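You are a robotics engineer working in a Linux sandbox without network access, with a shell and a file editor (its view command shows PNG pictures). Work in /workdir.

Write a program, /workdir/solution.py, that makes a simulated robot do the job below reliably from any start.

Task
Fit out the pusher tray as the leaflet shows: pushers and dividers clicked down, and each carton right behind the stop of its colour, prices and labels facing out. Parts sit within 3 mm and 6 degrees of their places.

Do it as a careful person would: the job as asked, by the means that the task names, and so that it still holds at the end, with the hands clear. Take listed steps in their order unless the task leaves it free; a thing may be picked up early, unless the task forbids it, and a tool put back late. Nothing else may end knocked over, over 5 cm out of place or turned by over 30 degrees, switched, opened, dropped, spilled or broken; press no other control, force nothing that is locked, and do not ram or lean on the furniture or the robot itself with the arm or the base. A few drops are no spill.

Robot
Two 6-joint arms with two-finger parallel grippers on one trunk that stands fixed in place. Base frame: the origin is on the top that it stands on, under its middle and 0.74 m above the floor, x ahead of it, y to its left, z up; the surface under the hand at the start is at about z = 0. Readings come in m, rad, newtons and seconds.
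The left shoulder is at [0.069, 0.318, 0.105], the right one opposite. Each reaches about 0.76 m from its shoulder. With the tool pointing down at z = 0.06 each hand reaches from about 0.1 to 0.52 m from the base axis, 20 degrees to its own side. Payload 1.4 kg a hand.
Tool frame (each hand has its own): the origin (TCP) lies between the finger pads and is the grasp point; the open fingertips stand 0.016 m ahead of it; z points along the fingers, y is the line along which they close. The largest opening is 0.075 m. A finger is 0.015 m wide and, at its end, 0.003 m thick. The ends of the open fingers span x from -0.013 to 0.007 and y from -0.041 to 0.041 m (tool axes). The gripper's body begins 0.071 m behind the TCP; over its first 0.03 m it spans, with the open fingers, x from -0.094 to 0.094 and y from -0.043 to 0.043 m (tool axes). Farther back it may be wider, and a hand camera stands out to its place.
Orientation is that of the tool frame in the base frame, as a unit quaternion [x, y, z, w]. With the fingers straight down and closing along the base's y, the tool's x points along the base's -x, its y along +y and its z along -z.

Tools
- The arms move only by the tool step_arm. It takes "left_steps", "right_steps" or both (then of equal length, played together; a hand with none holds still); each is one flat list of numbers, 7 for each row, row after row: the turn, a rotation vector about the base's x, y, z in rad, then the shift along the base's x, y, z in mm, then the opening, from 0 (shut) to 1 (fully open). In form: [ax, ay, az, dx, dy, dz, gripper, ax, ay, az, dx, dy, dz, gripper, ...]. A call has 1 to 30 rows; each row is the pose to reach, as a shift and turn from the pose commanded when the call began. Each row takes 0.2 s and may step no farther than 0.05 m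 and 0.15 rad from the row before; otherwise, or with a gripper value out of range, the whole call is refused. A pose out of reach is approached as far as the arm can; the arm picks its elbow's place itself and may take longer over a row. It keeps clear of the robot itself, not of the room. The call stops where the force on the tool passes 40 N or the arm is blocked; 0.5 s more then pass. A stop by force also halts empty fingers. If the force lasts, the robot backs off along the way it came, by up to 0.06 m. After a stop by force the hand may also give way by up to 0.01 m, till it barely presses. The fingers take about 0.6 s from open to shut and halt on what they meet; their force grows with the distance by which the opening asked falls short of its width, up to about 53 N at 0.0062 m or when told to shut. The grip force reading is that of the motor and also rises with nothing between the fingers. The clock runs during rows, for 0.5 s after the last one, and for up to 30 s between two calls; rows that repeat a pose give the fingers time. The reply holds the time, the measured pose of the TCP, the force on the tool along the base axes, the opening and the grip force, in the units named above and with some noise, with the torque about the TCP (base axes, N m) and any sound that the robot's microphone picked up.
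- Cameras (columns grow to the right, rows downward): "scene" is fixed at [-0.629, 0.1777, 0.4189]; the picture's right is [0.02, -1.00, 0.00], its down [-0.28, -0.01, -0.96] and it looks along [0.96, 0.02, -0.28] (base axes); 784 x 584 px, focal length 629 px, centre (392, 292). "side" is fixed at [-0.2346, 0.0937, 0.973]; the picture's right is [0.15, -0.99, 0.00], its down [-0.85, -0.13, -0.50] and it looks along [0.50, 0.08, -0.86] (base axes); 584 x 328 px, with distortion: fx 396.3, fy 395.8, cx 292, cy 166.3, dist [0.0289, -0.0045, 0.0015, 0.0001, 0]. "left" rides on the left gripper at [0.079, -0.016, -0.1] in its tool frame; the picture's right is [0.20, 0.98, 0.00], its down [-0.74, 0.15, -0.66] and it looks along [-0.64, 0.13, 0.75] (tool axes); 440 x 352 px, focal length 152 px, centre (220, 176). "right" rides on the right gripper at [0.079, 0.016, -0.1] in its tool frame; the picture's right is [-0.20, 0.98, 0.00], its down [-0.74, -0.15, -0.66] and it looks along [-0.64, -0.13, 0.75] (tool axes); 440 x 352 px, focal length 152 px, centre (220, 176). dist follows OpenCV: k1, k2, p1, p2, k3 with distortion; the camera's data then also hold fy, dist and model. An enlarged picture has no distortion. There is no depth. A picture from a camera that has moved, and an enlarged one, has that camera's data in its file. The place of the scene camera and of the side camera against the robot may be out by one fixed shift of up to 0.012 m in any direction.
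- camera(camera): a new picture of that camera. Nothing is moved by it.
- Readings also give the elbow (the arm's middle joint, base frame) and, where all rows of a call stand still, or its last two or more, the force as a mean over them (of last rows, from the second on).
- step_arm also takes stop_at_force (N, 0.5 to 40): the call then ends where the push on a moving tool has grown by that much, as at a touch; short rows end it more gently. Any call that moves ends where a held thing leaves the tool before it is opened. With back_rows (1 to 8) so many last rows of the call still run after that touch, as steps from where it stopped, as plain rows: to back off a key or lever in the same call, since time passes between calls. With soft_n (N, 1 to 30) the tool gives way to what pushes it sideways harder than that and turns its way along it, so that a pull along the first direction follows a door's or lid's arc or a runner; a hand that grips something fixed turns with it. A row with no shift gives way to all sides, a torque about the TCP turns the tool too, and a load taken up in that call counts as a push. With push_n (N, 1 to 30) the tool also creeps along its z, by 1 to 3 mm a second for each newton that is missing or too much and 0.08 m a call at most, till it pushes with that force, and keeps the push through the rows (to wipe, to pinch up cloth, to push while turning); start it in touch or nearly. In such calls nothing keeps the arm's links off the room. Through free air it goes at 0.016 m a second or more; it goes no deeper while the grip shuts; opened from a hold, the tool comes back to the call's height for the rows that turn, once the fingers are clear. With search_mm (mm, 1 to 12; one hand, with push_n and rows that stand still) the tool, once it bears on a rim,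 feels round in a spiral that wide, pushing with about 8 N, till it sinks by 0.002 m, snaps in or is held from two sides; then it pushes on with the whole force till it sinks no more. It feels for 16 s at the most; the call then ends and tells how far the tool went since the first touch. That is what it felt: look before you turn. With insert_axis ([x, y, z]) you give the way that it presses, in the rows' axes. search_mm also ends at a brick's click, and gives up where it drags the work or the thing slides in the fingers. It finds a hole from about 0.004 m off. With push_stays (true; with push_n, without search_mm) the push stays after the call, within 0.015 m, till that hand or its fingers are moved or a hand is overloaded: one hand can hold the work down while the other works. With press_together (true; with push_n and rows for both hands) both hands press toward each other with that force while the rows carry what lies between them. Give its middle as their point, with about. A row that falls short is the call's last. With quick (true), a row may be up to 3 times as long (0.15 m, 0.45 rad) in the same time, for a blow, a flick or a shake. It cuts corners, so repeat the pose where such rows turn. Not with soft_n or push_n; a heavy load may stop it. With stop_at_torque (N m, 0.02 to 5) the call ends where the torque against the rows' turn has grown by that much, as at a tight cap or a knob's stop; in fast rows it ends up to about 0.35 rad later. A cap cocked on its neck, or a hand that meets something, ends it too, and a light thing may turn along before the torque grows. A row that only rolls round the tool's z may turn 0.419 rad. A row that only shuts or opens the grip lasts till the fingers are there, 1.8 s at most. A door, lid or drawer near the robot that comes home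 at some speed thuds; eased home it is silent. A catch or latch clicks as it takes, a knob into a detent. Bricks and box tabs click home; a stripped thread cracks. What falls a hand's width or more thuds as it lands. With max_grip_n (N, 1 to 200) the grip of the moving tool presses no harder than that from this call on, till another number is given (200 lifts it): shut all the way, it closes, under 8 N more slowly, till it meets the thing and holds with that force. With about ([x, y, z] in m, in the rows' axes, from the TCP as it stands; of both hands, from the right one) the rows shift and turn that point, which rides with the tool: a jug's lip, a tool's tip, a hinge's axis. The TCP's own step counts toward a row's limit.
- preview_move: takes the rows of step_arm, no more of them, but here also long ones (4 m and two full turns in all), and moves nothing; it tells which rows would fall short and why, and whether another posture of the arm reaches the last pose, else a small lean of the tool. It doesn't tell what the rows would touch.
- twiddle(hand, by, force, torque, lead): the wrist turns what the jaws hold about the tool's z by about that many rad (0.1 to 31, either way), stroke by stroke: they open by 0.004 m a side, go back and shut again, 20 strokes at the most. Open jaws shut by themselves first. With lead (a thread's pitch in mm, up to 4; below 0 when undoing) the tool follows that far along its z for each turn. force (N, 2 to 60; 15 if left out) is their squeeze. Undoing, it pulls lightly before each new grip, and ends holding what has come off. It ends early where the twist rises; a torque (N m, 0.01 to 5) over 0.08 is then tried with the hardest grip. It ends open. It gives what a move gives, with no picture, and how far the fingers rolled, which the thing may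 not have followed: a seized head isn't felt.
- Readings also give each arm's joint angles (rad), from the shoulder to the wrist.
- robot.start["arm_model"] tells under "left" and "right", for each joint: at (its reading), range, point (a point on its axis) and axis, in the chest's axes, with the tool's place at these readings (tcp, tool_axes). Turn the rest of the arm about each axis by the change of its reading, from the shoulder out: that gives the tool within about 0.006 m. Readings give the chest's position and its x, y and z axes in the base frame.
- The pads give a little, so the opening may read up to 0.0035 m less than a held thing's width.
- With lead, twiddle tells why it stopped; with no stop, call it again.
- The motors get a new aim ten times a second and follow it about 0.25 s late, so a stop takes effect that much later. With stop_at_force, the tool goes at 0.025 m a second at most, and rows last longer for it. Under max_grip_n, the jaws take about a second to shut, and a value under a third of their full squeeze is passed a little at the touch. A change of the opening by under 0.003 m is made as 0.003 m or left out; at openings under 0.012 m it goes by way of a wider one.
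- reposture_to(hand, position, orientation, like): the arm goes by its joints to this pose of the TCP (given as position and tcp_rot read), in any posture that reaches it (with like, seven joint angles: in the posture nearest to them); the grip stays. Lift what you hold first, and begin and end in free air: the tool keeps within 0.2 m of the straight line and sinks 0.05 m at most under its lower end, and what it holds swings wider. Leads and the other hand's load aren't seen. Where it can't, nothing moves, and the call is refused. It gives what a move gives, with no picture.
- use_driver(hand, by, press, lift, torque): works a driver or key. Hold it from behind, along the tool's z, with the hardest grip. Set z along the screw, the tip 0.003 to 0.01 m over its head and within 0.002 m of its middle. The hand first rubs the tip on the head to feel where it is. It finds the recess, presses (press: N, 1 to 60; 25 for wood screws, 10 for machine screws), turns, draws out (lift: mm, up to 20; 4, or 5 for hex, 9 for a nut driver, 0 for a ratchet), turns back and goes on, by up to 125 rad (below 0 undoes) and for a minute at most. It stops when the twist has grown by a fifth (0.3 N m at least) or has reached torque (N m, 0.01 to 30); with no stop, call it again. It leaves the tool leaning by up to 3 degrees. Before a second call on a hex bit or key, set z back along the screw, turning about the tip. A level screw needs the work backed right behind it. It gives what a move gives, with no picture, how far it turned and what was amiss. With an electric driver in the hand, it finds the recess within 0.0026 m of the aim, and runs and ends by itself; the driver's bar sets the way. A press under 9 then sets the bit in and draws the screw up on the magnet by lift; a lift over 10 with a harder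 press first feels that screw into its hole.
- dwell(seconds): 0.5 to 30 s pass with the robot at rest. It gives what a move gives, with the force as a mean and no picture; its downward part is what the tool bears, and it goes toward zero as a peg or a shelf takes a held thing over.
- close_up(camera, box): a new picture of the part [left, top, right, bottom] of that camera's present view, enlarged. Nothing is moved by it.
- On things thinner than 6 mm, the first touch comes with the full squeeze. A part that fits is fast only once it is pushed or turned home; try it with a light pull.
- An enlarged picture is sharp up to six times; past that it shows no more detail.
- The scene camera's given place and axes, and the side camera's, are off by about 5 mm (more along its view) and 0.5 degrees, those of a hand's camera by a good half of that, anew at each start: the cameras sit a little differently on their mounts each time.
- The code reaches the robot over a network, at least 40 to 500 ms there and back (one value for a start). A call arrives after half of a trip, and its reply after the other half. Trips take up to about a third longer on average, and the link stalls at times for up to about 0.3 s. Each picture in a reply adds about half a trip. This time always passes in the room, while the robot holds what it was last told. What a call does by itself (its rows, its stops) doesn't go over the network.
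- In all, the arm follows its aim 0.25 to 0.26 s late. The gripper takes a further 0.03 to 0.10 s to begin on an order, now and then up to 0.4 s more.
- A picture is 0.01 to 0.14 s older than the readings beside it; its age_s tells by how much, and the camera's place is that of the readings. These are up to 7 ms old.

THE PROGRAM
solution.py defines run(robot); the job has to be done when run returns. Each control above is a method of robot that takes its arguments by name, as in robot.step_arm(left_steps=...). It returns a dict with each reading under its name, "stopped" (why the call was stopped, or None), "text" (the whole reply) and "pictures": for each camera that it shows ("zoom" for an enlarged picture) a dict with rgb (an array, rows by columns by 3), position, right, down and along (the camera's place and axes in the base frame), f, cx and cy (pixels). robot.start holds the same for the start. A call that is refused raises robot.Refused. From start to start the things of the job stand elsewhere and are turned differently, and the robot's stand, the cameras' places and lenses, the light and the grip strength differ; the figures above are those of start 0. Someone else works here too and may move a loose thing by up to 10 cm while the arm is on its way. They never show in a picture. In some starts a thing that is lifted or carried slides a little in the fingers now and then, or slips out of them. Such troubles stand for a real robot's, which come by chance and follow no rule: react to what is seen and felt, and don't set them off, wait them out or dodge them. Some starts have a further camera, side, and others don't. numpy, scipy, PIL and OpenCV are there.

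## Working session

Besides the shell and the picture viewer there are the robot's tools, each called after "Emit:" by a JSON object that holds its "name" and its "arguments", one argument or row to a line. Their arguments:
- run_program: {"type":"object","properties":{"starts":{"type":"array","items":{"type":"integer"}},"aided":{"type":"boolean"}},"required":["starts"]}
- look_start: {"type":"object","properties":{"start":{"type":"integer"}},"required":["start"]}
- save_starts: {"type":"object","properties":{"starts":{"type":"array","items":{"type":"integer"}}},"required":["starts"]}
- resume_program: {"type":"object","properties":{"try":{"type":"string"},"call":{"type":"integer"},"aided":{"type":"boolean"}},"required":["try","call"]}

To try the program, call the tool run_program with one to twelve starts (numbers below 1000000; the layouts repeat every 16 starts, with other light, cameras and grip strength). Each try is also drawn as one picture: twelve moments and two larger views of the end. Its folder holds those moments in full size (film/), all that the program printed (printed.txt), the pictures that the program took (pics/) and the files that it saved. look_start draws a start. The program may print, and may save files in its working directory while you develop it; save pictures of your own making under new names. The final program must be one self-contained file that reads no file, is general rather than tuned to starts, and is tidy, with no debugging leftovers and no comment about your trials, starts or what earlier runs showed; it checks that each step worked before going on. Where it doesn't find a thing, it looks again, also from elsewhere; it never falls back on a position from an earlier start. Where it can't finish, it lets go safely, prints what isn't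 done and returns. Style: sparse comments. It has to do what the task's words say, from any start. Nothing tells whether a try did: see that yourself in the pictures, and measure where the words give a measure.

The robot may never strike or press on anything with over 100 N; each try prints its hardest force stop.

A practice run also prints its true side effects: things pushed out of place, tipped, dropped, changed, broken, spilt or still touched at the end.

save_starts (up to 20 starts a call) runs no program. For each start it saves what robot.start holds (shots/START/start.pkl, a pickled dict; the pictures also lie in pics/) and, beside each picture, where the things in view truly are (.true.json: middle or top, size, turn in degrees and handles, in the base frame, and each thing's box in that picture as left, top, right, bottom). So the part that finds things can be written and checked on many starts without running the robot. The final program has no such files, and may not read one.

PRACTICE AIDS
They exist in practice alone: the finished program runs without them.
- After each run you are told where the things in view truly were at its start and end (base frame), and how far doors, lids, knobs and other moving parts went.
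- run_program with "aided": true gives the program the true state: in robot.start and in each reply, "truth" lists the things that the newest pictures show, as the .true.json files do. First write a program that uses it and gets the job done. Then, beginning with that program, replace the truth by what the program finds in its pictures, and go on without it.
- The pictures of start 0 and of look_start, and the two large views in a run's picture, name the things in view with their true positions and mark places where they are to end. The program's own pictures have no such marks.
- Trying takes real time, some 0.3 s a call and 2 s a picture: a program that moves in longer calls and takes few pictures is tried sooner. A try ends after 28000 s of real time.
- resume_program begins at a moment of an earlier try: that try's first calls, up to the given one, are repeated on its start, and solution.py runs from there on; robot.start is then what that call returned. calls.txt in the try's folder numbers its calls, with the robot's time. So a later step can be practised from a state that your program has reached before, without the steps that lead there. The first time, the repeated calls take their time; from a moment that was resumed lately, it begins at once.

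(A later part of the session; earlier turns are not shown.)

```bash
cd /workdir && cat src/50_world.py src/52_survey.py
```

```text
# ---------------------------------------------------------------- the table and what stands on it

CRUISE = 0.13
CANOPY = Shape([box(-170, 170, -150, 140, 0, 350)])


class Thing:
    """A thing of the job: not found, resting at a spot, held by an arm or fitted into the tray."""

    def __init__(self, kind):
        self.kind, self.shape, self.name = kind, kind.shape, kind.name
        self.spot = self.arm = self.grasp = self.grip = self.seat = self.last = self.home = None
        self.failed_holds, self.presses_due, self.clicked, self.match = [], [], False, 0.0

    @property
    def T(self):
        if self.arm:
            return self.arm.tool() @ self.grip
        if self.seat:
            return self.spot.T @ self.seat.at
        return self.spot and self.spot.T

    def take(self, arm, grasp, grip):
        self.leave(None)
        self.arm, self.grasp, self.grip, self.match, arm.load = arm, grasp, grip, 0.0, self

    def regrip(self, T):
        """Notes where the held thing is in the tool's frame."""
        self.grip, self.grasp = T, Grasp(inv(T), self.grasp.width, self.grasp.squeeze, 0.0)

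    def leave(self, spot, seat=None):
        if self.T is not None:
            self.last = self.T
        if self.arm:
            self.arm.load = None
        self.arm, self.spot, self.seat = None, spot, seat


class World:
    """What is known of the things, and how the arms get about among them."""

    def __init__(self, robot):
        self.robot = robot
        self.arms = [Arm(robot, side) for side in ('left', 'right')]
        kinds = [TRAY_KIND, LEAFLET_KIND, HOLDER_KIND, *CARTON_KINDS.values(), *STOP_KINDS.values()]
        self.things = [Thing(kind) for kind in kinds + 3 * [PUSHER_KIND] + 4 * [DIVIDER_KIND]]
        self.tray, self.leaflet, self.holder = self.things[:3]
        self.bounds, self.floor, self.table = [], 0.1, None

    def other(self, arm):
        return self.arms[arm is self.arms[0]]

    def scene(self, *but):
        return [(t.T, t.shape) for t in self.things if t.T is not None and t not in but]

    def fixtures(self, but=None):
        return self.bounds + MAST + [(frame(arm.foot), ARM_FOOT) for arm in self.arms if arm is not but]

    def space(self, arm, but=None, parked=False):
        """What the arm has to keep clear of, with the other arm as it stands or parked."""
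        other, load = self.other(arm), arm.load is not but and arm.load
        body = other.body(self.rest_posture(other), OPEN) if parked else other.body(other.q, other.gap)
        return Space(arm, self.scene(but, arm.load, self.leaflet) + self.fixtures(arm) + body,
                     load and (load.grip, load.shape), self.floor)

    def free_spots(self, thing, count):
        """Upright poses, well clear of all else, on the part of the table that is known to be there."""
        low, high = self.table.min_bound, self.table.max_bound
        X = np.array([flat(*p) for p in np.random.default_rng(0).uniform((*low, 0), (*high, 2 * PI), (20 * count, 3))])
        corners = carried(X, thing.shape.corners)[..., :2]
        X = X[(corners @ self.table.equations[:, :2].T + self.table.equations[:, 2]).max((1, 2)) < 0]
        return X[room([(X, thing.shape)], self.scene(thing) + self.fixtures()) >= AMPLE][:count]

    def rest_posture(self, arm):
        side = np.sign(arm.foot[1])
        Q = np.array([(side * a, -0.62 - back, 1.95 + back, 1.42, PI / 2, 0)
                      for back in (0, 0.25, 0.45) for a in (1.0, 0.5, 1.6, 2.2, 0)] + [(side * 2.5, 0, 1.5, 1.35, PI / 2, 0)])
        body = arm.body(Q, OPEN)
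        over_tray = room(body, [(self.tray.T, CANOPY)] if self.tray.spot else [])
        return Q[(np.minimum(room(body, self.bounds + MAST), 0.025) + 0.1 * over_tray).argmax()]

    def travel(self, arm, q, opening=None):
        space, gap = self.space(arm), max(arm.gap, opening or 0)
        for floor in (min(CRUISE, *space.height(np.array([arm.aim, q]))) - 0.024, 0):
            space.floor = max(floor, self.floor)
            waypoints = space.route(arm.aim, q, gap)
            if waypoints:
                return arm.move(waypoints + [q], opening)
        raise NoWay(f'no free way for the {arm.side} arm')

    def ladder(self, arm, T, gap):
        """Postures straight up from a tool pose, to above all that stands on the table if the arm gets there."""
        poses = shifted(T, np.arange(0, 0.17, 0.016)[:, None] * UP)
        Q, space = arm.leaning(poses, poses[:, :3, 3]), self.space(arm)
        fine = slack(Q) > -0.4
        Q[1:] = Q[1:].clip(np.maximum(LOW, (-9, -9, BEND + 0.3, -9, -9, -9)) + 0.01, HIGH - 0.01)
        clear = space.clearance(Q, gap, True)
        fine &= clear > np.minimum(0.012, np.maximum.accumulate(clear) - 3 * MM)
        fine[1:] &= space.height(Q[:-1]) < CRUISE
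        fine[0] = True
        return list(Q[np.logical_and.accumulate(fine)])

    def descend(self, arm, T, opening=None):
        self.park(self.other(arm))
        rungs = self.ladder(arm, T, opening or arm.gap)
        self.travel(arm, rungs[-1], opening)
        if len(rungs) > 1:
            arm.move(rungs[-2::-1] + rungs[:1])

    def ascend(self, arm):
        rungs = self.ladder(arm, arm.tool(arm.aim), arm.gap)
        if len(rungs) > 1:
            arm.move(rungs[1:])

    def park(self, arm):
        q = self.rest_posture(arm)
        if np.abs(arm.aim - q).max() > 0.1:
            self.ascend(arm)
            self.travel(arm, q)


# ---------------------------------------------------------------- finding the things

def nearby(T, step, heights=(0,)):
    return [shift(x, y, z) @ T for x, y in itertools.product((0, -step, step), repeat=2) for z in heights]


@lru_cache
def assembly(seats):
    """The tray as one shape with the parts of these seats."""
    return Shape(TRAY.solids + [Solid(place(seat.at, s.corners) / MM, s.bevel / MM, s.rgb)
                                for seat in seats for s in seat.kind.shape.solids])


def best_fit(views, shape, starts, prior, reach):
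    """The best of several fits in the first view, refined in all; prior gives the belief for each start."""
    T = max((Fit(views[:1], shape, S, prior(S), np.geomspace(reach, 1, 5), 9) for S in starts), key=lambda fit: fit.score).T
    return Fit(views, shape, T, prior(T), (2.5, 2, 1.5, 1, 0.7))


class Survey(World):
    """Finds the things and keeps track of them with the hand cameras."""

    def __init__(self, robot):
        super().__init__(robot)
        self.lookouts = {arm: lookouts(arm) for arm in self.arms}
        self.sightings = []

    def shoot(self, arm):
        return Shot(arm, self.other(arm), self.robot.camera(camera=arm.side)['pictures'][arm.side])

    def outlook(self, space, P, need, earlier=(), normal=None):
        """The free posture, unlike the earlier ones, that best shows the points; and how well it shows each.

        With a normal, the points are on a face that is to be seen squarely."""
        arm, Q = space.arm, self.lookouts[space.arm]
        C = arm.camera(Q)
        worth = sharpness(C, P) * (1 if normal is None else (unit(C[:, None, :3, 3] - P) @ normal) ** 2)
        bias = np.exp(-0.06 * np.abs(Q - arm.q) @ (2, 1, 1, 1, 1, 0.5))
        for q in earlier:
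            bias *= 1 - np.exp(-np.sum((C - arm.camera(q))[:, :3, 3] ** 2, 1) / 0.16 ** 2 - np.sum((Q - q) ** 2, 1) / 1.6 ** 2)
        gain, best = bias * (worth @ need), (0, None, None)
        for i in np.argsort(-gain)[:200]:
            if gain[i] > 1.1 * best[0] and space.clearance(Q[i, None], arm.gap)[0] > 0.022:
                to = P - C[i, :3, 3]
                depth = cast(space.obstacles + arm.body(Q[i], arm.gap), C[i, :3, 3], unit(to))[0]
                shown = worth[i] * (depth > np.linalg.norm(to, axis=1) - 0.025)
                if bias[i] * (shown @ need) > best[0]:
                    best = bias[i] * (shown @ need), Q[i], shown
        return best[1:]

    def tour(self, arm, P, most, enough=0.0, earlier=()):
        """Yields shots of the points from several sides, until they have been seen well enough."""
        self.park(self.other(arm))
        self.ascend(arm)
        need, earlier = np.ones(len(P)), list(earlier)
        for _ in range(most):
            q, shown = self.outlook(self.space(arm), P, need / need.mean(), earlier)
            if q is None or need.mean() < enough:
                return
            earlier.append(q)
            try:
                self.travel(arm, q, None if arm.load else OPEN)
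            except NoWay:
                continue
            need *= 1 - 0.6 * shown
            yield self.shoot(arm)

    def scan(self, P, most):
        """Shots of a part of the table, each arm taking the points nearer to it."""
        far, shots = cdist(P, [arm.foot for arm in self.arms]), []
        for k in (1, 0):
            mine = (far.argmin(1) == k) & (far.min(1) > 0.1)
            for shot in self.tour(self.arms[k], P[mine], most, 0.1) if mine.sum() > 2 else ():
                for u in (0.25, 0.75):
                    shot.enlarge(shot.wide.size * (u, 0.25), shot.wide.size / 2)
                shots.append(shot)
        return shots

    def inspect(self, P, count, earlier=()):
        """Close shots of one thing."""
        shots = []
        for arm in sorted(self.arms, key=lambda arm: np.linalg.norm(arm.foot - P.mean(0)) + bool(arm.load)):
            for shot in self.tour(arm, P, count - len(shots), earlier=[s.q for s in earlier if s.arm is arm]):
                shot.enlarge_on(P)
                shots.append(shot)
            if len(shots) == count:
                break
        return shots

    def rise(self):
        for arm in self.arms:
            T = arm.tool()
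            lifted = arm.joints(frame((*T[:2, 3], max(T[2, 3], 0.165)), T[:3, :3]))
            lifted[3] = min(lifted[3], 1.5)
            arm.move([lifted, np.array([arm.q[0], -0.62, 1.95, 1.42, PI / 2, 0])])

    def lock_on(self, shot, T, spread):
        """Fits the tray in a shot whose camera may be turned by that much."""
        C, grid = shot.C, np.arange(-3, 4) * 2 * DEG
        starts = [C @ turn(a, b) @ inv(C) @ T for a in grid for b in grid if np.hypot(a, b) < spread + DEG]
        return best_fit(shot.views([]), TRAY, starts, lambda S: belief(S, 0.02, 0.01, 0.05, 0.05), 7)

    def tray_in(self, shot):
        area = np.mgrid[-0.1:0.7:0.05, -0.5:0.7:0.05].reshape(2, -1).T
        guesses = Evidence([shot], [], area).guesses(TRAY_KIND, 6)
        fits = [Fit(shot.views([])[:1], TRAY, S, belief(S, 0.03, 0.02, 0.08, 0.1), (16, 11, 8, 5, 3, 2, 1), 10)
                for T in guesses for S in (T @ turn(z=k * PI / 2) for k in range(4))]
        fits = [self.lock_on(shot, fit.T, 2 * DEG) for fit in sorted(fits, key=lambda fit: -fit.score)[:4]]
        return [fit for fit in fits if fit.seen > 70]

    def find_tray(self):
        fits = []
        for arm, heading in itertools.product(self.arms, (0, -0.8, -0.4, 0.6, -1.3)):
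            self.travel(arm, np.array([heading * np.sign(arm.foot[1]), -0.3, 1.75, 1.43, PI / 2, 0]))
            fits += self.tray_in(self.shoot(arm))
            best = max(fits, key=lambda fit: fit.score, default=None)
            log('tray?', arm.side, heading, best and (round(best.score, 2), round(best.seen), best.T[:3, 3] * 1e3))  #D
            if best and best.score > (0.6 if heading == 0 else 0.5):
                self.tray.spot = Spot(TRAY_KIND.settled(best.T))
                return arm
        raise Trouble('the tray was not found')

    def calibrate(self, arm):
        good, P = 0, place(self.tray.T, [(x, y, 0.022) for x in (-0.1, 0, 0.1) for y in (-0.09, 0.085)])
        for shot in self.tour(arm, P, 14):
            shot.enlarge_on(place(self.tray.T, TRAY.corners * 1.1))
            fit = self.lock_on(shot, self.tray.T, (6, 6, 4, 2, 2, 2)[good] * DEG)
            log('tray', arm.side, round(fit.score, 2), round(fit.seen), offset(self.tray.T, fit.T) * U)  #D
            if fit.score > 0.4 and fit.seen > 100:
                good += 1
                self.sightings.append(Sighting(shot, self.tray.spot, fit))
                adjust(self.arms, self.sightings)
                self.bounds = [(self.tray.T, WALL), (self.tray.T, LEAFLET_ZONE)]
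            if good == 6:
                return
        if good < 3:
            raise Trouble(f'the {arm.side} camera does not make out the tray')

    def fixed(self):
        return [t for t in self.things if t.clicked]

    def tray_moved(self, T):
        spot = Spot(TRAY_KIND.settled(T))
        for thing in self.things:
            if thing.seat or thing is self.tray:
                thing.spot = spot

    def tray_seen(self, shot, order=1):
        """The tray as fitted to a shot, beginning with its first or its last picture."""
        T, fixed = self.tray.T, self.fixed()
        views, shape = shot.views(self.scene(self.tray, *fixed))[::order], assembly(tuple(t.seat for t in fixed))
        fit = best_fit(views, shape, nearby(T, 3 * MM), lambda S: belief(S, 0.004, 0.003, 0.01, 0.01), 3.5)
        if fit.score < 0.5:
            starts = [S @ turn(z=a * DEG) for S in nearby(T, 8 * MM) for a in (-3, 0, 3)]
            fit = max(fit, best_fit(views, shape, starts, lambda S: belief(S, 0.008, 0.003, 0.01, 0.04), 6), key=lambda f: f.score)
        log('   tray', shot.arm.side, '%.2f' % fit.score, round(fit.seen), offset(T, fit.T) * U)  #D
        keep('tray', shot, fit)  #D
        return fit

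    def tray_fit(self, shot):
        """Where the tray is for the hand that took the shot. If it isn't there, it is searched for."""
        T, fit = self.tray.T, self.tray_seen(shot)
        if fit.score < 0.36:
            self.seek_tray(Kind('tray', assembly(tuple(t.seat for t in self.fixed())), ['dark', 'grey'], rests=UPRIGHT))
            raise Trouble('the tray was not where it had been')
        if np.linalg.norm((fit.T - T)[:2, 3]) > 4 * MM or abs(yaw_of(inv(T) @ fit.T)) > 0.9 * DEG:
            self.tray_moved(fit.T)
        self.sightings.append(Sighting(shot, self.tray.spot, fit))
        return fit.T

    def aligned(self, shots, T):
        """Those of the shots that show the tray well, with their cameras shifted so that it is at T."""
        fits = [self.tray_seen(shot, -1) for shot in shots]
        for shot, fit in zip(shots, fits):
            shot.correction = T @ inv(fit.T) @ shot.correction
        return [shot for shot, fit in zip(shots, fits) if fit.score > 0.45]

    def seek_tray(self, kind):
        P = self.area()
        P = P[np.linalg.norm(P - self.tray.T[:3, 3], axis=1) < 0.2]
        shots, others = self.scan(self.unhidden(P), 3), self.scene(self.tray, *(t for t in self.things if t.seat))
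        guesses = Evidence(shots, others + self.bounds[:1], P).guesses(kind, 8, yaw_of(self.tray.T) + np.arange(-42, 43, 3) * DEG)
        best = max((Match(kind, T, shots, others) for T in [self.tray.T] + guesses), key=lambda match: match.score)
        log('   tray again', '%.2f' % best.score, offset(self.tray.T, best.T) * U)  #D
        if best.score > 0.4:
            self.tray_moved(best.T)

    def adopt(self, thing, match):
        self.sightings = [s for s in self.sightings if s.spot is not thing.spot]
        thing.leave(Spot(match.T))
        self.sightings += [Sighting(shot, thing.spot, fit) for shot, fit in match.fits.items()
                           if fit.score > 0.4 and thing is not self.leaflet]

    def vacant(self, kind, T):
        P = place(T, kind.shape.points)
        return all((t.shape.distance(place(inv(t.T), P)) < (3 * MM if t.kind is kind else -2 * MM)).mean() < 0.3
                   for t in self.things if t.T is not None)

    def best_match(self, kind, evidence, shots, count):
        if kind is LEAFLET_KIND:
            guesses = evidence.guesses(kind, 10, yaw_of(self.tray.T) + np.arange(-20, 21, 2.5) * DEG)
        else:
            guesses = evidence.guesses(kind, count)
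        if kind in STOP_KINDS.values() and self.holder.spot:
            pockets = [self.holder.T @ shift(x, 0, 0.012) for x in POCKETS]
            guesses.insert(0, max(pockets, key=lambda T: evidence.support(kind, T)))
        best = None
        for T in guesses:
            match = Match(kind, T, shots, self.scene(), 14 if kind is LEAFLET_KIND else 8)
            if self.vacant(kind, match.T) and (best is None or match.score > best.score):
                best = match
                if best.score > 0.64:
                    break
        return best and max(best, Match(kind, best.T, shots, self.scene(), 4), key=lambda match: match.score)

    def missing(self):
        return [t for t in self.things if t.T is None]

    def find(self, shots, P):
        """Searches the shots for the missing things, round the points. What is doubtful gets a closer look."""
        sought = self.missing()
        for attempt in range(4):
            if not self.missing() or not shots:
                break
            evidence, failed = Evidence(shots, self.scene() + self.bounds[:1], P), set()
            for thing in self.missing():
                match = thing.kind not in failed and self.best_match(thing.kind, evidence, shots, 12 + 10 * attempt)
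                sure = 0.3 if thing is self.leaflet else 0.55
                if match and attempt and 0.2 < match.score < sure:
                    closer = self.inspect(place(match.T, thing.shape.corners), 2)
                    match = Match(thing.kind, match.T, closer or shots, self.scene())
                    shots, sure = shots + closer, min(sure, 0.45)
                log('find', attempt, thing.name, match and ('%.2f' % match.score, round(match.seen), match.T[:3, 3] * 1e3, match.T[2, :3]))  #D
                if match and match.score > sure:
                    self.adopt(thing, match)
                    evidence.explain(match.T, thing.shape)
                else:
                    failed.add(thing.kind)
        adjust(self.arms, self.sightings)
        for thing in sought:
            if thing.spot:
                self.refine(thing, shots)
        adjust(self.arms, self.sightings)

    def refine(self, thing, shots):
        """Fits a found thing once more, and tells its front from its back."""
        closer, others = [], self.scene(thing)
        for _ in range(4):
            T = Match(thing.kind, thing.T, shots + closer, others, 4).T
            flip, margin = facing(thing.kind, T, shots + closer, others) if thing.kind.marks else (np.eye(4), 9)
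            log('refine', thing.name, offset(thing.T, T) * U, round(margin, 1))  #D
            if margin > 3.5:
                break
            closer += self.inspect(place(T, thing.shape.corners), 2, closer)
        self.adopt(thing, Match(thing.kind, T @ flip, shots + closer, others, 3))

    def area(self):
        """Points over the part of the table that the things may stand on."""
        grid = np.mgrid[-0.46:0.55:0.05, -0.27:0.36:0.05, 0.03:0.04].reshape(3, -1).T
        return place(self.bounds[0][0], grid)

    def unhidden(self, P):
        T, shape = self.bounds[1]
        return P[shape.distance(place(inv(T), P)) > -0.03]

    def survey(self):
        self.rise()
        first = self.find_tray()
        self.bounds = [(self.tray.T, WALL), (self.tray.T, LEAFLET_ZONE)]
        for arm in (first, self.other(first)):
            self.calibrate(arm)
        self.find(self.scan(self.unhidden(self.area()), 12), self.area())
        if self.leaflet.spot:
            self.bounds[1] = self.leaflet.T, LEAFLET_BULK
        known = self.scene(self.leaflet) + [(frame(arm.foot), ARM_FOOT) for arm in self.arms]
        self.table = ConvexHull(np.vstack([place(T, shape.corners)[:, :2] for T, shape in known]))
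        self.floor = 0.0

    def review(self, shots, things):
        """Forgets those of the things that the shots should show and don't. Tells whether there were any."""
        gone = []
        for thing in things:
            match = Match(thing.kind, thing.T, shots, self.scene(thing), 6, 2)
            log('   review', thing.name, '%.2f' % match.score, round(match.seen), '%.1f' % (1e3 * thing.kind.distance(thing.T, match.T)))  #D
            if match.seen > 40 and (match.score < 0.25 or match.score > 0.5 and thing.kind.distance(thing.T, match.T) > 0.014):
                gone.append(thing)
        for thing in gone:
            thing.leave(None)
        return bool(gone)

    def loose(self, P=None, reach=0.0):
        """The things that rest outside the tray; all, or those near the points."""
        return [t for t in self.things[2:] if t.spot and not t.seat
                and (P is None or t.shape.distance(place(inv(t.T), P)).min() < reach)]

    def seek(self):
        """Looks for the missing things round where they last were, then farther and farther."""
        for reach in (0.13, 0.26, 2.0):
            lost = [t for t in self.missing() if t is not self.leaflet]
            if not lost:
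                return
            P = self.area()
            if all(t.last is not None for t in lost):
                P = P[cdist(P[:, :2], [place(t.last, t.shape.middle)[:2] for t in lost]).min(1) < reach]
            shots = self.scan(self.unhidden(P), 3 + len(P) // 25) if len(P) else []
            if shots:
                self.review(shots, self.loose(P, 0.03))
                self.find(shots, P)
```

```bash
cd /workdir && cat src/30_fit.py src/35_adjust.py src/45_shot.py
```

```text
# ---------------------------------------------------------------- fitting shapes to pictures

class Picture:
    """One picture, balanced so that the table has its usual colour."""

    def __init__(self, data, table):
        self.f, self.centre, self.table = data['f'], np.array([data['cx'], data['cy']]), table
        self.raw, self.size = data['rgb'], np.array(data['rgb'].shape[1::-1])

    @property
    @lru_cache(maxsize=40)
    def rgb(self):
        return cv2.GaussianBlur(self.raw * np.float32(TABLE / self.table), (0, 0), 0.7)

    @cached_property
    def stuff(self):
        stuff = classify(cv2.GaussianBlur(self.rgb, (0, 0), 0.7))
        table = np.uint8(stuff == STUFF['table'])
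        return stuff * (table == cv2.erode(table, np.ones((5, 5))))

    def pixel(self, X):
        return self.centre + self.f * X[..., :2] / np.maximum(X[..., 2:], 0.005)

    def ray(self, uv):
        return unit(np.concatenate([(uv - self.centre) / self.f, np.ones(uv.shape[:-1] + (1,))], -1))

    def shows(self, X, border=3):
        uv = self.pixel(X)
        return (X[..., 2] > 0.02) & (uv > border).all(-1) & (uv < self.size - border).all(-1)

    def sample(self, uv):
        q = (np.atleast_3d(uv) if uv.ndim == 3 else uv[:, None]).astype(np.float32) - 0.5
        out = cv2.remap(self.rgb, q[..., 0], q[..., 1], cv2.INTER_LINEAR, borderMode=cv2.BORDER_REPLICATE)
        return out if uv.ndim == 3 else out[:, 0]


STUFF = {name: k for k, name in enumerate(('other', 'table', 'grey', 'dark', 'wood', 'red', 'green', 'blue'))}


def classify(rgb):
    r, g, b = np.moveaxis(np.log(rgb + 4), -1, 0)
    light, warm, red = g - np.log(TABLE[1]), g - b, r - g
    tan = warm + 1.5 * red + 0.08 * light
    tests = {'blue': r - b < -0.15, 'green': red < -0.15, 'red': red > 0.55, 'wood': (red > 0.2) & (tan > 0.68),
             'dark': (light < -0.65) & (tan < 0.4), 'grey': tan < 0.375, 'table': (tan > 0.405) & (tan < 0.68)}
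    return np.select(list(tests.values()), [STUFF[name] for name in tests]).astype(np.uint8)


def table_colour(rgb):
    c = cv2.blur(rgb, (5, 5))[::3, ::3].reshape(-1, 3) + 1.0
    warm, red = np.log(c[:, 1] / c[:, 2]), np.log(c[:, 0] / c[:, 1])
    likely = (warm > 0.12) & (warm < 0.7) & (red > -0.08) & (red < 0.33) & (c[:, 1] > 70) & (c[:, 0] < 250)
    if likely.sum() < 50:
        return np.array(TABLE, float)
    c, warm = c[likely], warm[likely]
    keep = (c[:, 1] >= np.percentile(c[:, 1], 45))
    keep &= warm >= np.percentile(warm[keep], 40)
    return np.median(c[keep], axis=0)


def cast(scene, eye, rays):
    """Distance to the first thing along each ray, and the colour to be expected there."""
    depth = np.where(rays[:, 2] < -1e-3, -eye[2] / np.minimum(rays[:, 2], -1e-3), 9.0)
    rgb = np.tile(np.array(TABLE, float), (len(rays), 1))
    for T, shape in scene:
        to = place(T, shape.middle) - eye
        along = rays @ to
        idx = np.flatnonzero((to @ to - along ** 2 < shape.radius ** 2) & (along > -shape.radius))
        if not len(idx):
            continue
        normals = shape.planes[..., :3].transpose(1, 2, 0)
        height = (place(inv(T), eye) @ normals + shape.planes[..., 3].T).astype(np.float32)[:, None]
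        slope = (rays[idx] @ T[:3, :3]).astype(np.float32) @ normals
        t = -height / np.where(slope == 0, np.float32(1e-9), slope)
        entry = np.where(slope < 0, t, -9)
        near, far = entry.max(0), np.where(slope < 0, 9, t).min(0)
        near[(near > far) | (near < 0)] = 99
        k, i = near.argmin(1), np.arange(len(idx))
        hit = near[i, k] < depth[idx]
        k, i = k[hit], i[hit]
        upness = shape.planes[k, entry[:, i, k].argmax(0), :3] @ T[2, :3]
        depth[idx[i]] = near[i, k]
        rgb[idx[i]] = shape.rgb[k] * (0.65 + 0.35 * upness[:, None].clip(-0.3, 1))
    return depth, rgb


def outline(shape, eye, step):
    """Points on the edges that face the eye, about step rad apart, and the edges' directions."""
    e = shape.edges
    n = np.round(np.linalg.norm(unit(e[:, :3] - eye) - unit(e[:, 3:6] - eye), axis=1) / step)
    n = n.clip(3 if len(shape.solids) == 1 else 1, 80).astype(int)
    k = np.repeat(np.arange(len(e)), n)
    t = (np.arange(len(k)) - np.repeat(np.cumsum(n) - n, n) + 0.5) / n[k]
    return (k, t) + edge_points(e[k], t, eye)


def edge_points(e, t, eye):
    P = e[:, :3] + t[:, None] * (e[:, 3:6] - e[:, :3])
    view = unit(eye - P)
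    a, b = (view * e[:, 6:9]).sum(1), (view * e[:, 9:12]).sum(1)
    crease = (a > 0) & (b > 0)
    wa, wb = np.where(crease, 1, np.abs(b)), np.where(crease, 1, np.abs(a))
    P = P + e[:, 12:] * unit(wa[:, None] * e[:, 6:9] + wb[:, None] * e[:, 9:12])
    return P, unit(e[:, 3:6] - e[:, :3]), (a > 0) | (b > 0), crease


class Edges:
    """The visible edge points of a shape in one picture, and where the picture has them."""

    def __init__(self, pic, C, T, shape, others, step=7):
        self.pic, self.C = pic, C
        M = inv(C) @ T
        k, t, P, D, facing, crease = outline(shape, inv(M)[:3, 3], step / pic.f)
        keep = facing & pic.shows(place(M, P))
        k, t, P, D, crease = k[keep], t[keep], P[keep], D[keep], crease[keep]
        X, D = place(M, P), D @ M[:3, :3].T
        uv = pic.pixel(X)
        normal = unit(pic.pixel(X + 1e-4 * D) - uv)[:, ::-1] * (1, -1)
        scale = np.abs(((pic.pixel(X + 1e-4 * unit(np.cross(X, D))) - uv) * normal).sum(1)) / 1e-4
        aside = normal * np.maximum(1.2, 1.0 * MM * scale)[:, None]
        rays = pic.ray(np.vstack([uv - aside, uv + aside, uv])) @ C[:3, :3].T
        depth, rgb = cast([(T, shape)] + others, C[:3, 3], rays)
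        depth, rgb = depth.reshape(3, -1), np.log(rgb + 10).reshape(3, -1, 3)
        contrast = rgb[1] - rgb[0]
        far = np.linalg.norm(X, axis=1)
        keep = (depth[2] > far - 3 * MM) & (depth.min(0) > far - 20 * MM) & (np.linalg.norm(contrast, axis=1) > 0.1)
        self.k, self.t, self.P, self.normal, self.scale = k[keep], t[keep], P[keep], normal[keep], scale[keep]
        self.contrast, self.trust = contrast[keep], np.where(crease[keep], 0.4, 1.0)

    def search(self, T, reach):
        """Looks across each edge for the step in colour that it should make."""
        uv = self.pic.pixel(place(inv(self.C) @ T, self.P))
        width = np.maximum(1.0, reach * self.scale)
        half = int(min(2.5 * width.max(), 60)) + 3
        s = np.arange(-half, half + 1.0)
        line = uv[:, None] + s[:, None] * self.normal[:, None]
        along = (self.normal[:, ::-1] * (1, -1))[:, None]
        colour = sum(self.pic.sample(line + o * along) for o in (-2, 0, 2)) / 3 + 10
        change = colour[:, 2:] - colour[:, :-2]
        level = cv2.blur(colour, (7, 1))[:, 1:-1].mean(2)
        light = self.contrast.mean(1)[:, None]
        step = np.where(np.abs(light) > 0.3, change.mean(2) * np.sign(light), np.abs(change.mean(2)))
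        hue = self.contrast - light
        vivid = np.linalg.norm(hue, axis=1)[:, None]
        tint = (np.log(colour[:, 2:] / colour[:, :-2]) * unit(hue)[:, None]).sum(2) * (vivid > 0.08)
        step = step + 1.5 * level * tint
        strength, s = step / level * np.where(vivid > 0.5, (5 * tint / vivid.clip(0.5) - 0.5).clip(0, 1), 1), s[1:-1]
        peak = np.zeros(step.shape, bool)
        peak[:, 1:-1] = (step[:, 1:-1] >= step[:, :-2]) & (step[:, 1:-1] > step[:, 2:])
        merit = peak * strength.clip(0, 0.35) * np.exp(-0.5 * (s / width[:, None]) ** 2)
        i, j = np.arange(len(uv)), merit.argmax(1).clip(1, len(s) - 2)
        a, b, c = step[i, j - 1], step[i, j], step[i, j + 1]
        self.miss = s[j] + (0.5 * (a - c) / np.minimum(a - 2 * b + c, -1e-9)).clip(-0.5, 0.5)
        self.found = uv + self.miss[:, None] * self.normal
        self.clear = ((strength[i, j] - 0.04) / 0.12).clip(0, 1) * peak[i, j]

    def equations(self, T, reach):
        M = inv(self.C) @ T
        X, n = place(M, self.P), self.normal
        r = ((self.found - self.pic.pixel(X)) * n).sum(1)
        G = np.c_[n, -(n * X[:, :2]).sum(1) / X[:, 2]] * (self.pic.f / X[:, 2:]) @ M[:3, :3]
        J = np.c_[G, np.cross(self.P, G)]
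        sd = np.maximum(np.hypot(0.4, 0.15 * MM * self.scale), 0.4 * reach * self.scale)
        w = self.trust * self.clear / sd ** 2 / (1 + (r / sd) ** 2)
        return (J * w[:, None]).T @ J, J.T @ (w * r)

    def agreement(self):
        tolerance = np.hypot(0.8, 0.35 * MM * self.scale)
        return (self.trust * self.clear * np.exp(-0.5 * (self.miss / tolerance) ** 2)).sum(), self.trust.sum()


class Fit:
    """A shape's pose fitted to views [(picture, camera pose, other things in the way)]."""

    def __init__(self, views, shape, T, prior, reaches, step=7):
        mean, info = prior
        self.info, self.edges = np.zeros((6, 6)), []
        built = None
        for reach in np.array(reaches) * MM:
            if built is None or np.abs(place(T, shape.corners) - place(built, shape.corners)).max() > 1.5 * MM:
                built = T
                self.edges = [e for e in (Edges(pic, C, T, shape, others, step) for pic, C, others in views) if len(e.P)]
            if not self.edges:
                break
            for e in self.edges:
                e.search(T, reach)
            for _ in range(2):
                self.info, g = map(sum, zip(*(e.equations(T, reach) for e in self.edges)))
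                T = T @ nudge(np.linalg.solve(0.2 * self.info + info, 0.2 * g + info @ offset(T, mean)))
        for e in self.edges:
            e.search(T, 0.7 * MM)
        self.T = T
        self.hits, self.seen = np.sum([(0, 0)] + [e.agreement() for e in self.edges], axis=0)
        self.score = self.hits / (self.seen + 5)


def belief(T, across, up, tilt, spin):
    """A prior about T with spreads in the base's axes: sideways, upward, tilting and turning."""
    R = np.kron(np.eye(2), T[:3, :3])
    return T, R.T @ np.diag(1 / np.array([across, across, up, tilt, tilt, spin]) ** 2) @ R


# ---------------------------------------------------------------- calibrating the arms from what they see

TRIM_SPREAD = np.r_[[0.7 * DEG] * 3, [2.5 * DEG] * 3, [1 * DEG] * 4, [2 * MM] * 3, [0.3 * DEG] * 3, [15 * MM] * 3]
CAMERA_NOISE = np.diag(np.r_[[0.8 * MM] * 3, [0.17 * DEG] * 3] ** 2)
SHAPE_NOISE = np.diag(np.r_[[0.4 * MM] * 3, [0.2 * DEG] * 3] ** 2)


def twist(D):
    return np.concatenate([D[..., :3, 3], (D[..., [2, 0, 1], [1, 2, 0]] - D[..., [1, 2, 0], [2, 0, 1]]) / 2], -1)


def adjoint(T):
    A = np.kron(np.eye(2), T[:3, :3])
    A[:3, 3:] = np.cross(T[:3, 3], T[:3, :3].T).T
    return A


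def effect(pose_of, trim):
    """How each entry of the trim moves a pose, in that pose's axes."""
    back = inv(pose_of(trim))
    return np.array([twist(back @ pose_of(trim + d)) for d in 1e-5 * np.eye(len(trim))]).T / 1e-5


def trim_prior(arm):
    """The readings' angles may be far off, but their position is nearly right in front of the arm."""
    J = effect(lambda trim: arm.chain(np.array([0, 0.2, 1.6, 1.3, PI / 2, 0]), trim)[3], 0 * arm.trim)[:3]
    return np.diag(TRIM_SPREAD ** -2) + J.T @ J / (5 * MM) ** 2


class Spot:
    """Where a thing rests, until it is next moved."""

    def __init__(self, T):
        self.T = T


class Sighting:
    """A resting thing's pose as fitted to one shot."""

    def __init__(self, shot, spot, fit):
        self.arm, self.q, self.effect, self.spot = shot.arm, shot.q, shot.effect, spot
        self.M = inv(shot.C) @ fit.T
        self.A = adjoint(inv(self.M))
        self.weight = np.linalg.inv(np.linalg.inv(0.2 * fit.info + np.eye(6)) + SHAPE_NOISE
                                    + self.A @ CAMERA_NOISE @ self.A.T)


def adjust(arms, sightings, rounds=2):
    """Solves for the arms' trims and the places of the things together."""
    spots = list(dict.fromkeys(s.spot for s in sightings))
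    sizes = [len(arm.trim) for arm in arms] + [3] * len(spots)
    column = dict(zip(arms + spots, np.split(np.arange(sum(sizes)), np.cumsum(sizes)[:-1])))
    prior = block_diag(*map(trim_prior, arms), np.eye(3 * len(spots)))
    for _ in range(rounds):
        H, g = prior.copy(), prior @ np.concatenate([arm.trim for arm in arms] + [np.zeros(3 * len(spots))])
        for s in sightings:
            T = s.spot.T
            r = twist(inv(T) @ s.arm.camera(s.q) @ s.M)
            J = np.c_[s.A @ s.effect, -block_diag(T[:2, :3].T, T[2:3, :3].T)]
            W = s.weight / (1 + r @ s.weight @ r / 12)
            i = np.r_[column[s.arm], column[s.spot]]
            H[np.ix_(i, i)] += J.T @ W @ J
            g[i] += J.T @ W @ r
        d = -np.linalg.solve(H, g)
        for arm in arms:
            arm.trim = arm.trim + d[column[arm]]
        for spot in spots:
            x, y, a = d[column[spot]]
            spot.T = frame(spot.T[:3, 3] + (x, y, 0), rotm((0, 0, a)) @ spot.T[:3, :3])


# ---------------------------------------------------------------- looking

class Shot:
    """The pictures that a hand camera took from one place."""

    def __init__(self, arm, other, data):
        self.arm, self.q = arm, backward(camera_pose(data) @ inv(arm.mount), arm.foot)
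        self.postures = [(arm, self.q, arm.gap), (other, other.q, other.gap)]
        self.effect = effect(lambda trim: arm.camera(self.q, trim), arm.trim)
        arm.tables.append(table_colour(data['rgb']))
        self.wide = Picture(data, np.median(arm.tables[:30], axis=0))
        self.pictures, self.correction = [self.wide], np.eye(4)

    @property
    def C(self):
        return self.correction @ self.arm.camera(self.q)

    def robot(self):
        return MAST + [piece for arm, q, gap in self.postures
                       for piece in arm.body(q, gap) + [(frame(arm.foot), ARM_FOOT)]]

    def views(self, others):
        C, others = self.C, others + self.robot()
        return [(pic, C, others) for pic in self.pictures]

    def detail(self, P, scene):
        """For each point the picture that shows it best, its place there and the pixels to a metre (0 if hidden)."""
        C = self.C
        X = place(inv(C), P)
        far = np.linalg.norm(X, axis=1)
        f = np.array([pic.f * pic.shows(X) for pic in self.pictures])
        best, fine = f.argmax(0), f.max(0) / far
        i = np.flatnonzero(fine)
        fine[i] *= cast(scene + self.robot(), C[:3, 3], unit(P[i] - C[:3, 3]))[0] > far[i] - 4 * MM
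        return best, np.array([pic.pixel(X) for pic in self.pictures])[best, np.arange(len(P))], fine

    def enlarge(self, middle, size):
        corner = np.clip(middle - size / 2, 0, self.wide.size - size)
        reply = self.arm.robot.close_up(camera=self.arm.side, box=np.r_[corner, corner + size].astype(int).tolist())
        self.pictures.append(Picture(reply['pictures']['zoom'], self.wide.table))

    def enlarge_on(self, P):
        X = place(inv(self.C), P)
        uv = self.wide.pixel(X[self.wide.shows(X)])
        if len(uv):
            share = max(((np.ptp(uv, axis=0) + 30) / self.wide.size).max(), 0.17)
            if share < 0.75:
                self.enlarge((uv.min(0) + uv.max(0)) / 2, share * self.wide.size)


def lookouts(arm):
    """Postures with the camera looking down from above all that stands on the table."""
    Q = np.random.default_rng(0).uniform((-2.4, -0.9, 0.7, 0.7, 1.0, -1.9), (2.7, 0.9, 2.4, 1.45, 2.14, 1.9), (9000, 6))
    hand = arm.hand(arm.tool(Q), OPEN)
    return Q[(lowest(hand) > 0.13) & (hand[0][0][:, 2, 2] < -0.55)]


def sharpness(C, P):
    """How well cameras at C would show the points, from 0 to 1, if nothing stood between."""
    X = carried(inv(C), P)
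    far = np.linalg.norm(X, axis=-1)
    u, v = X[..., 0] / X[..., 2], X[..., 1] / X[..., 2]
    inside = (X[..., 2] > 0) & (np.abs(u) < 1.25) & (v > -1.05) & (v < -0.12)
    steep = (C[..., 2, 3:] - P[:, 2]) / far
    return inside * np.minimum(1, 0.3 / far) ** 2 * ((steep - 0.35) / 0.3).clip(0, 1)
```

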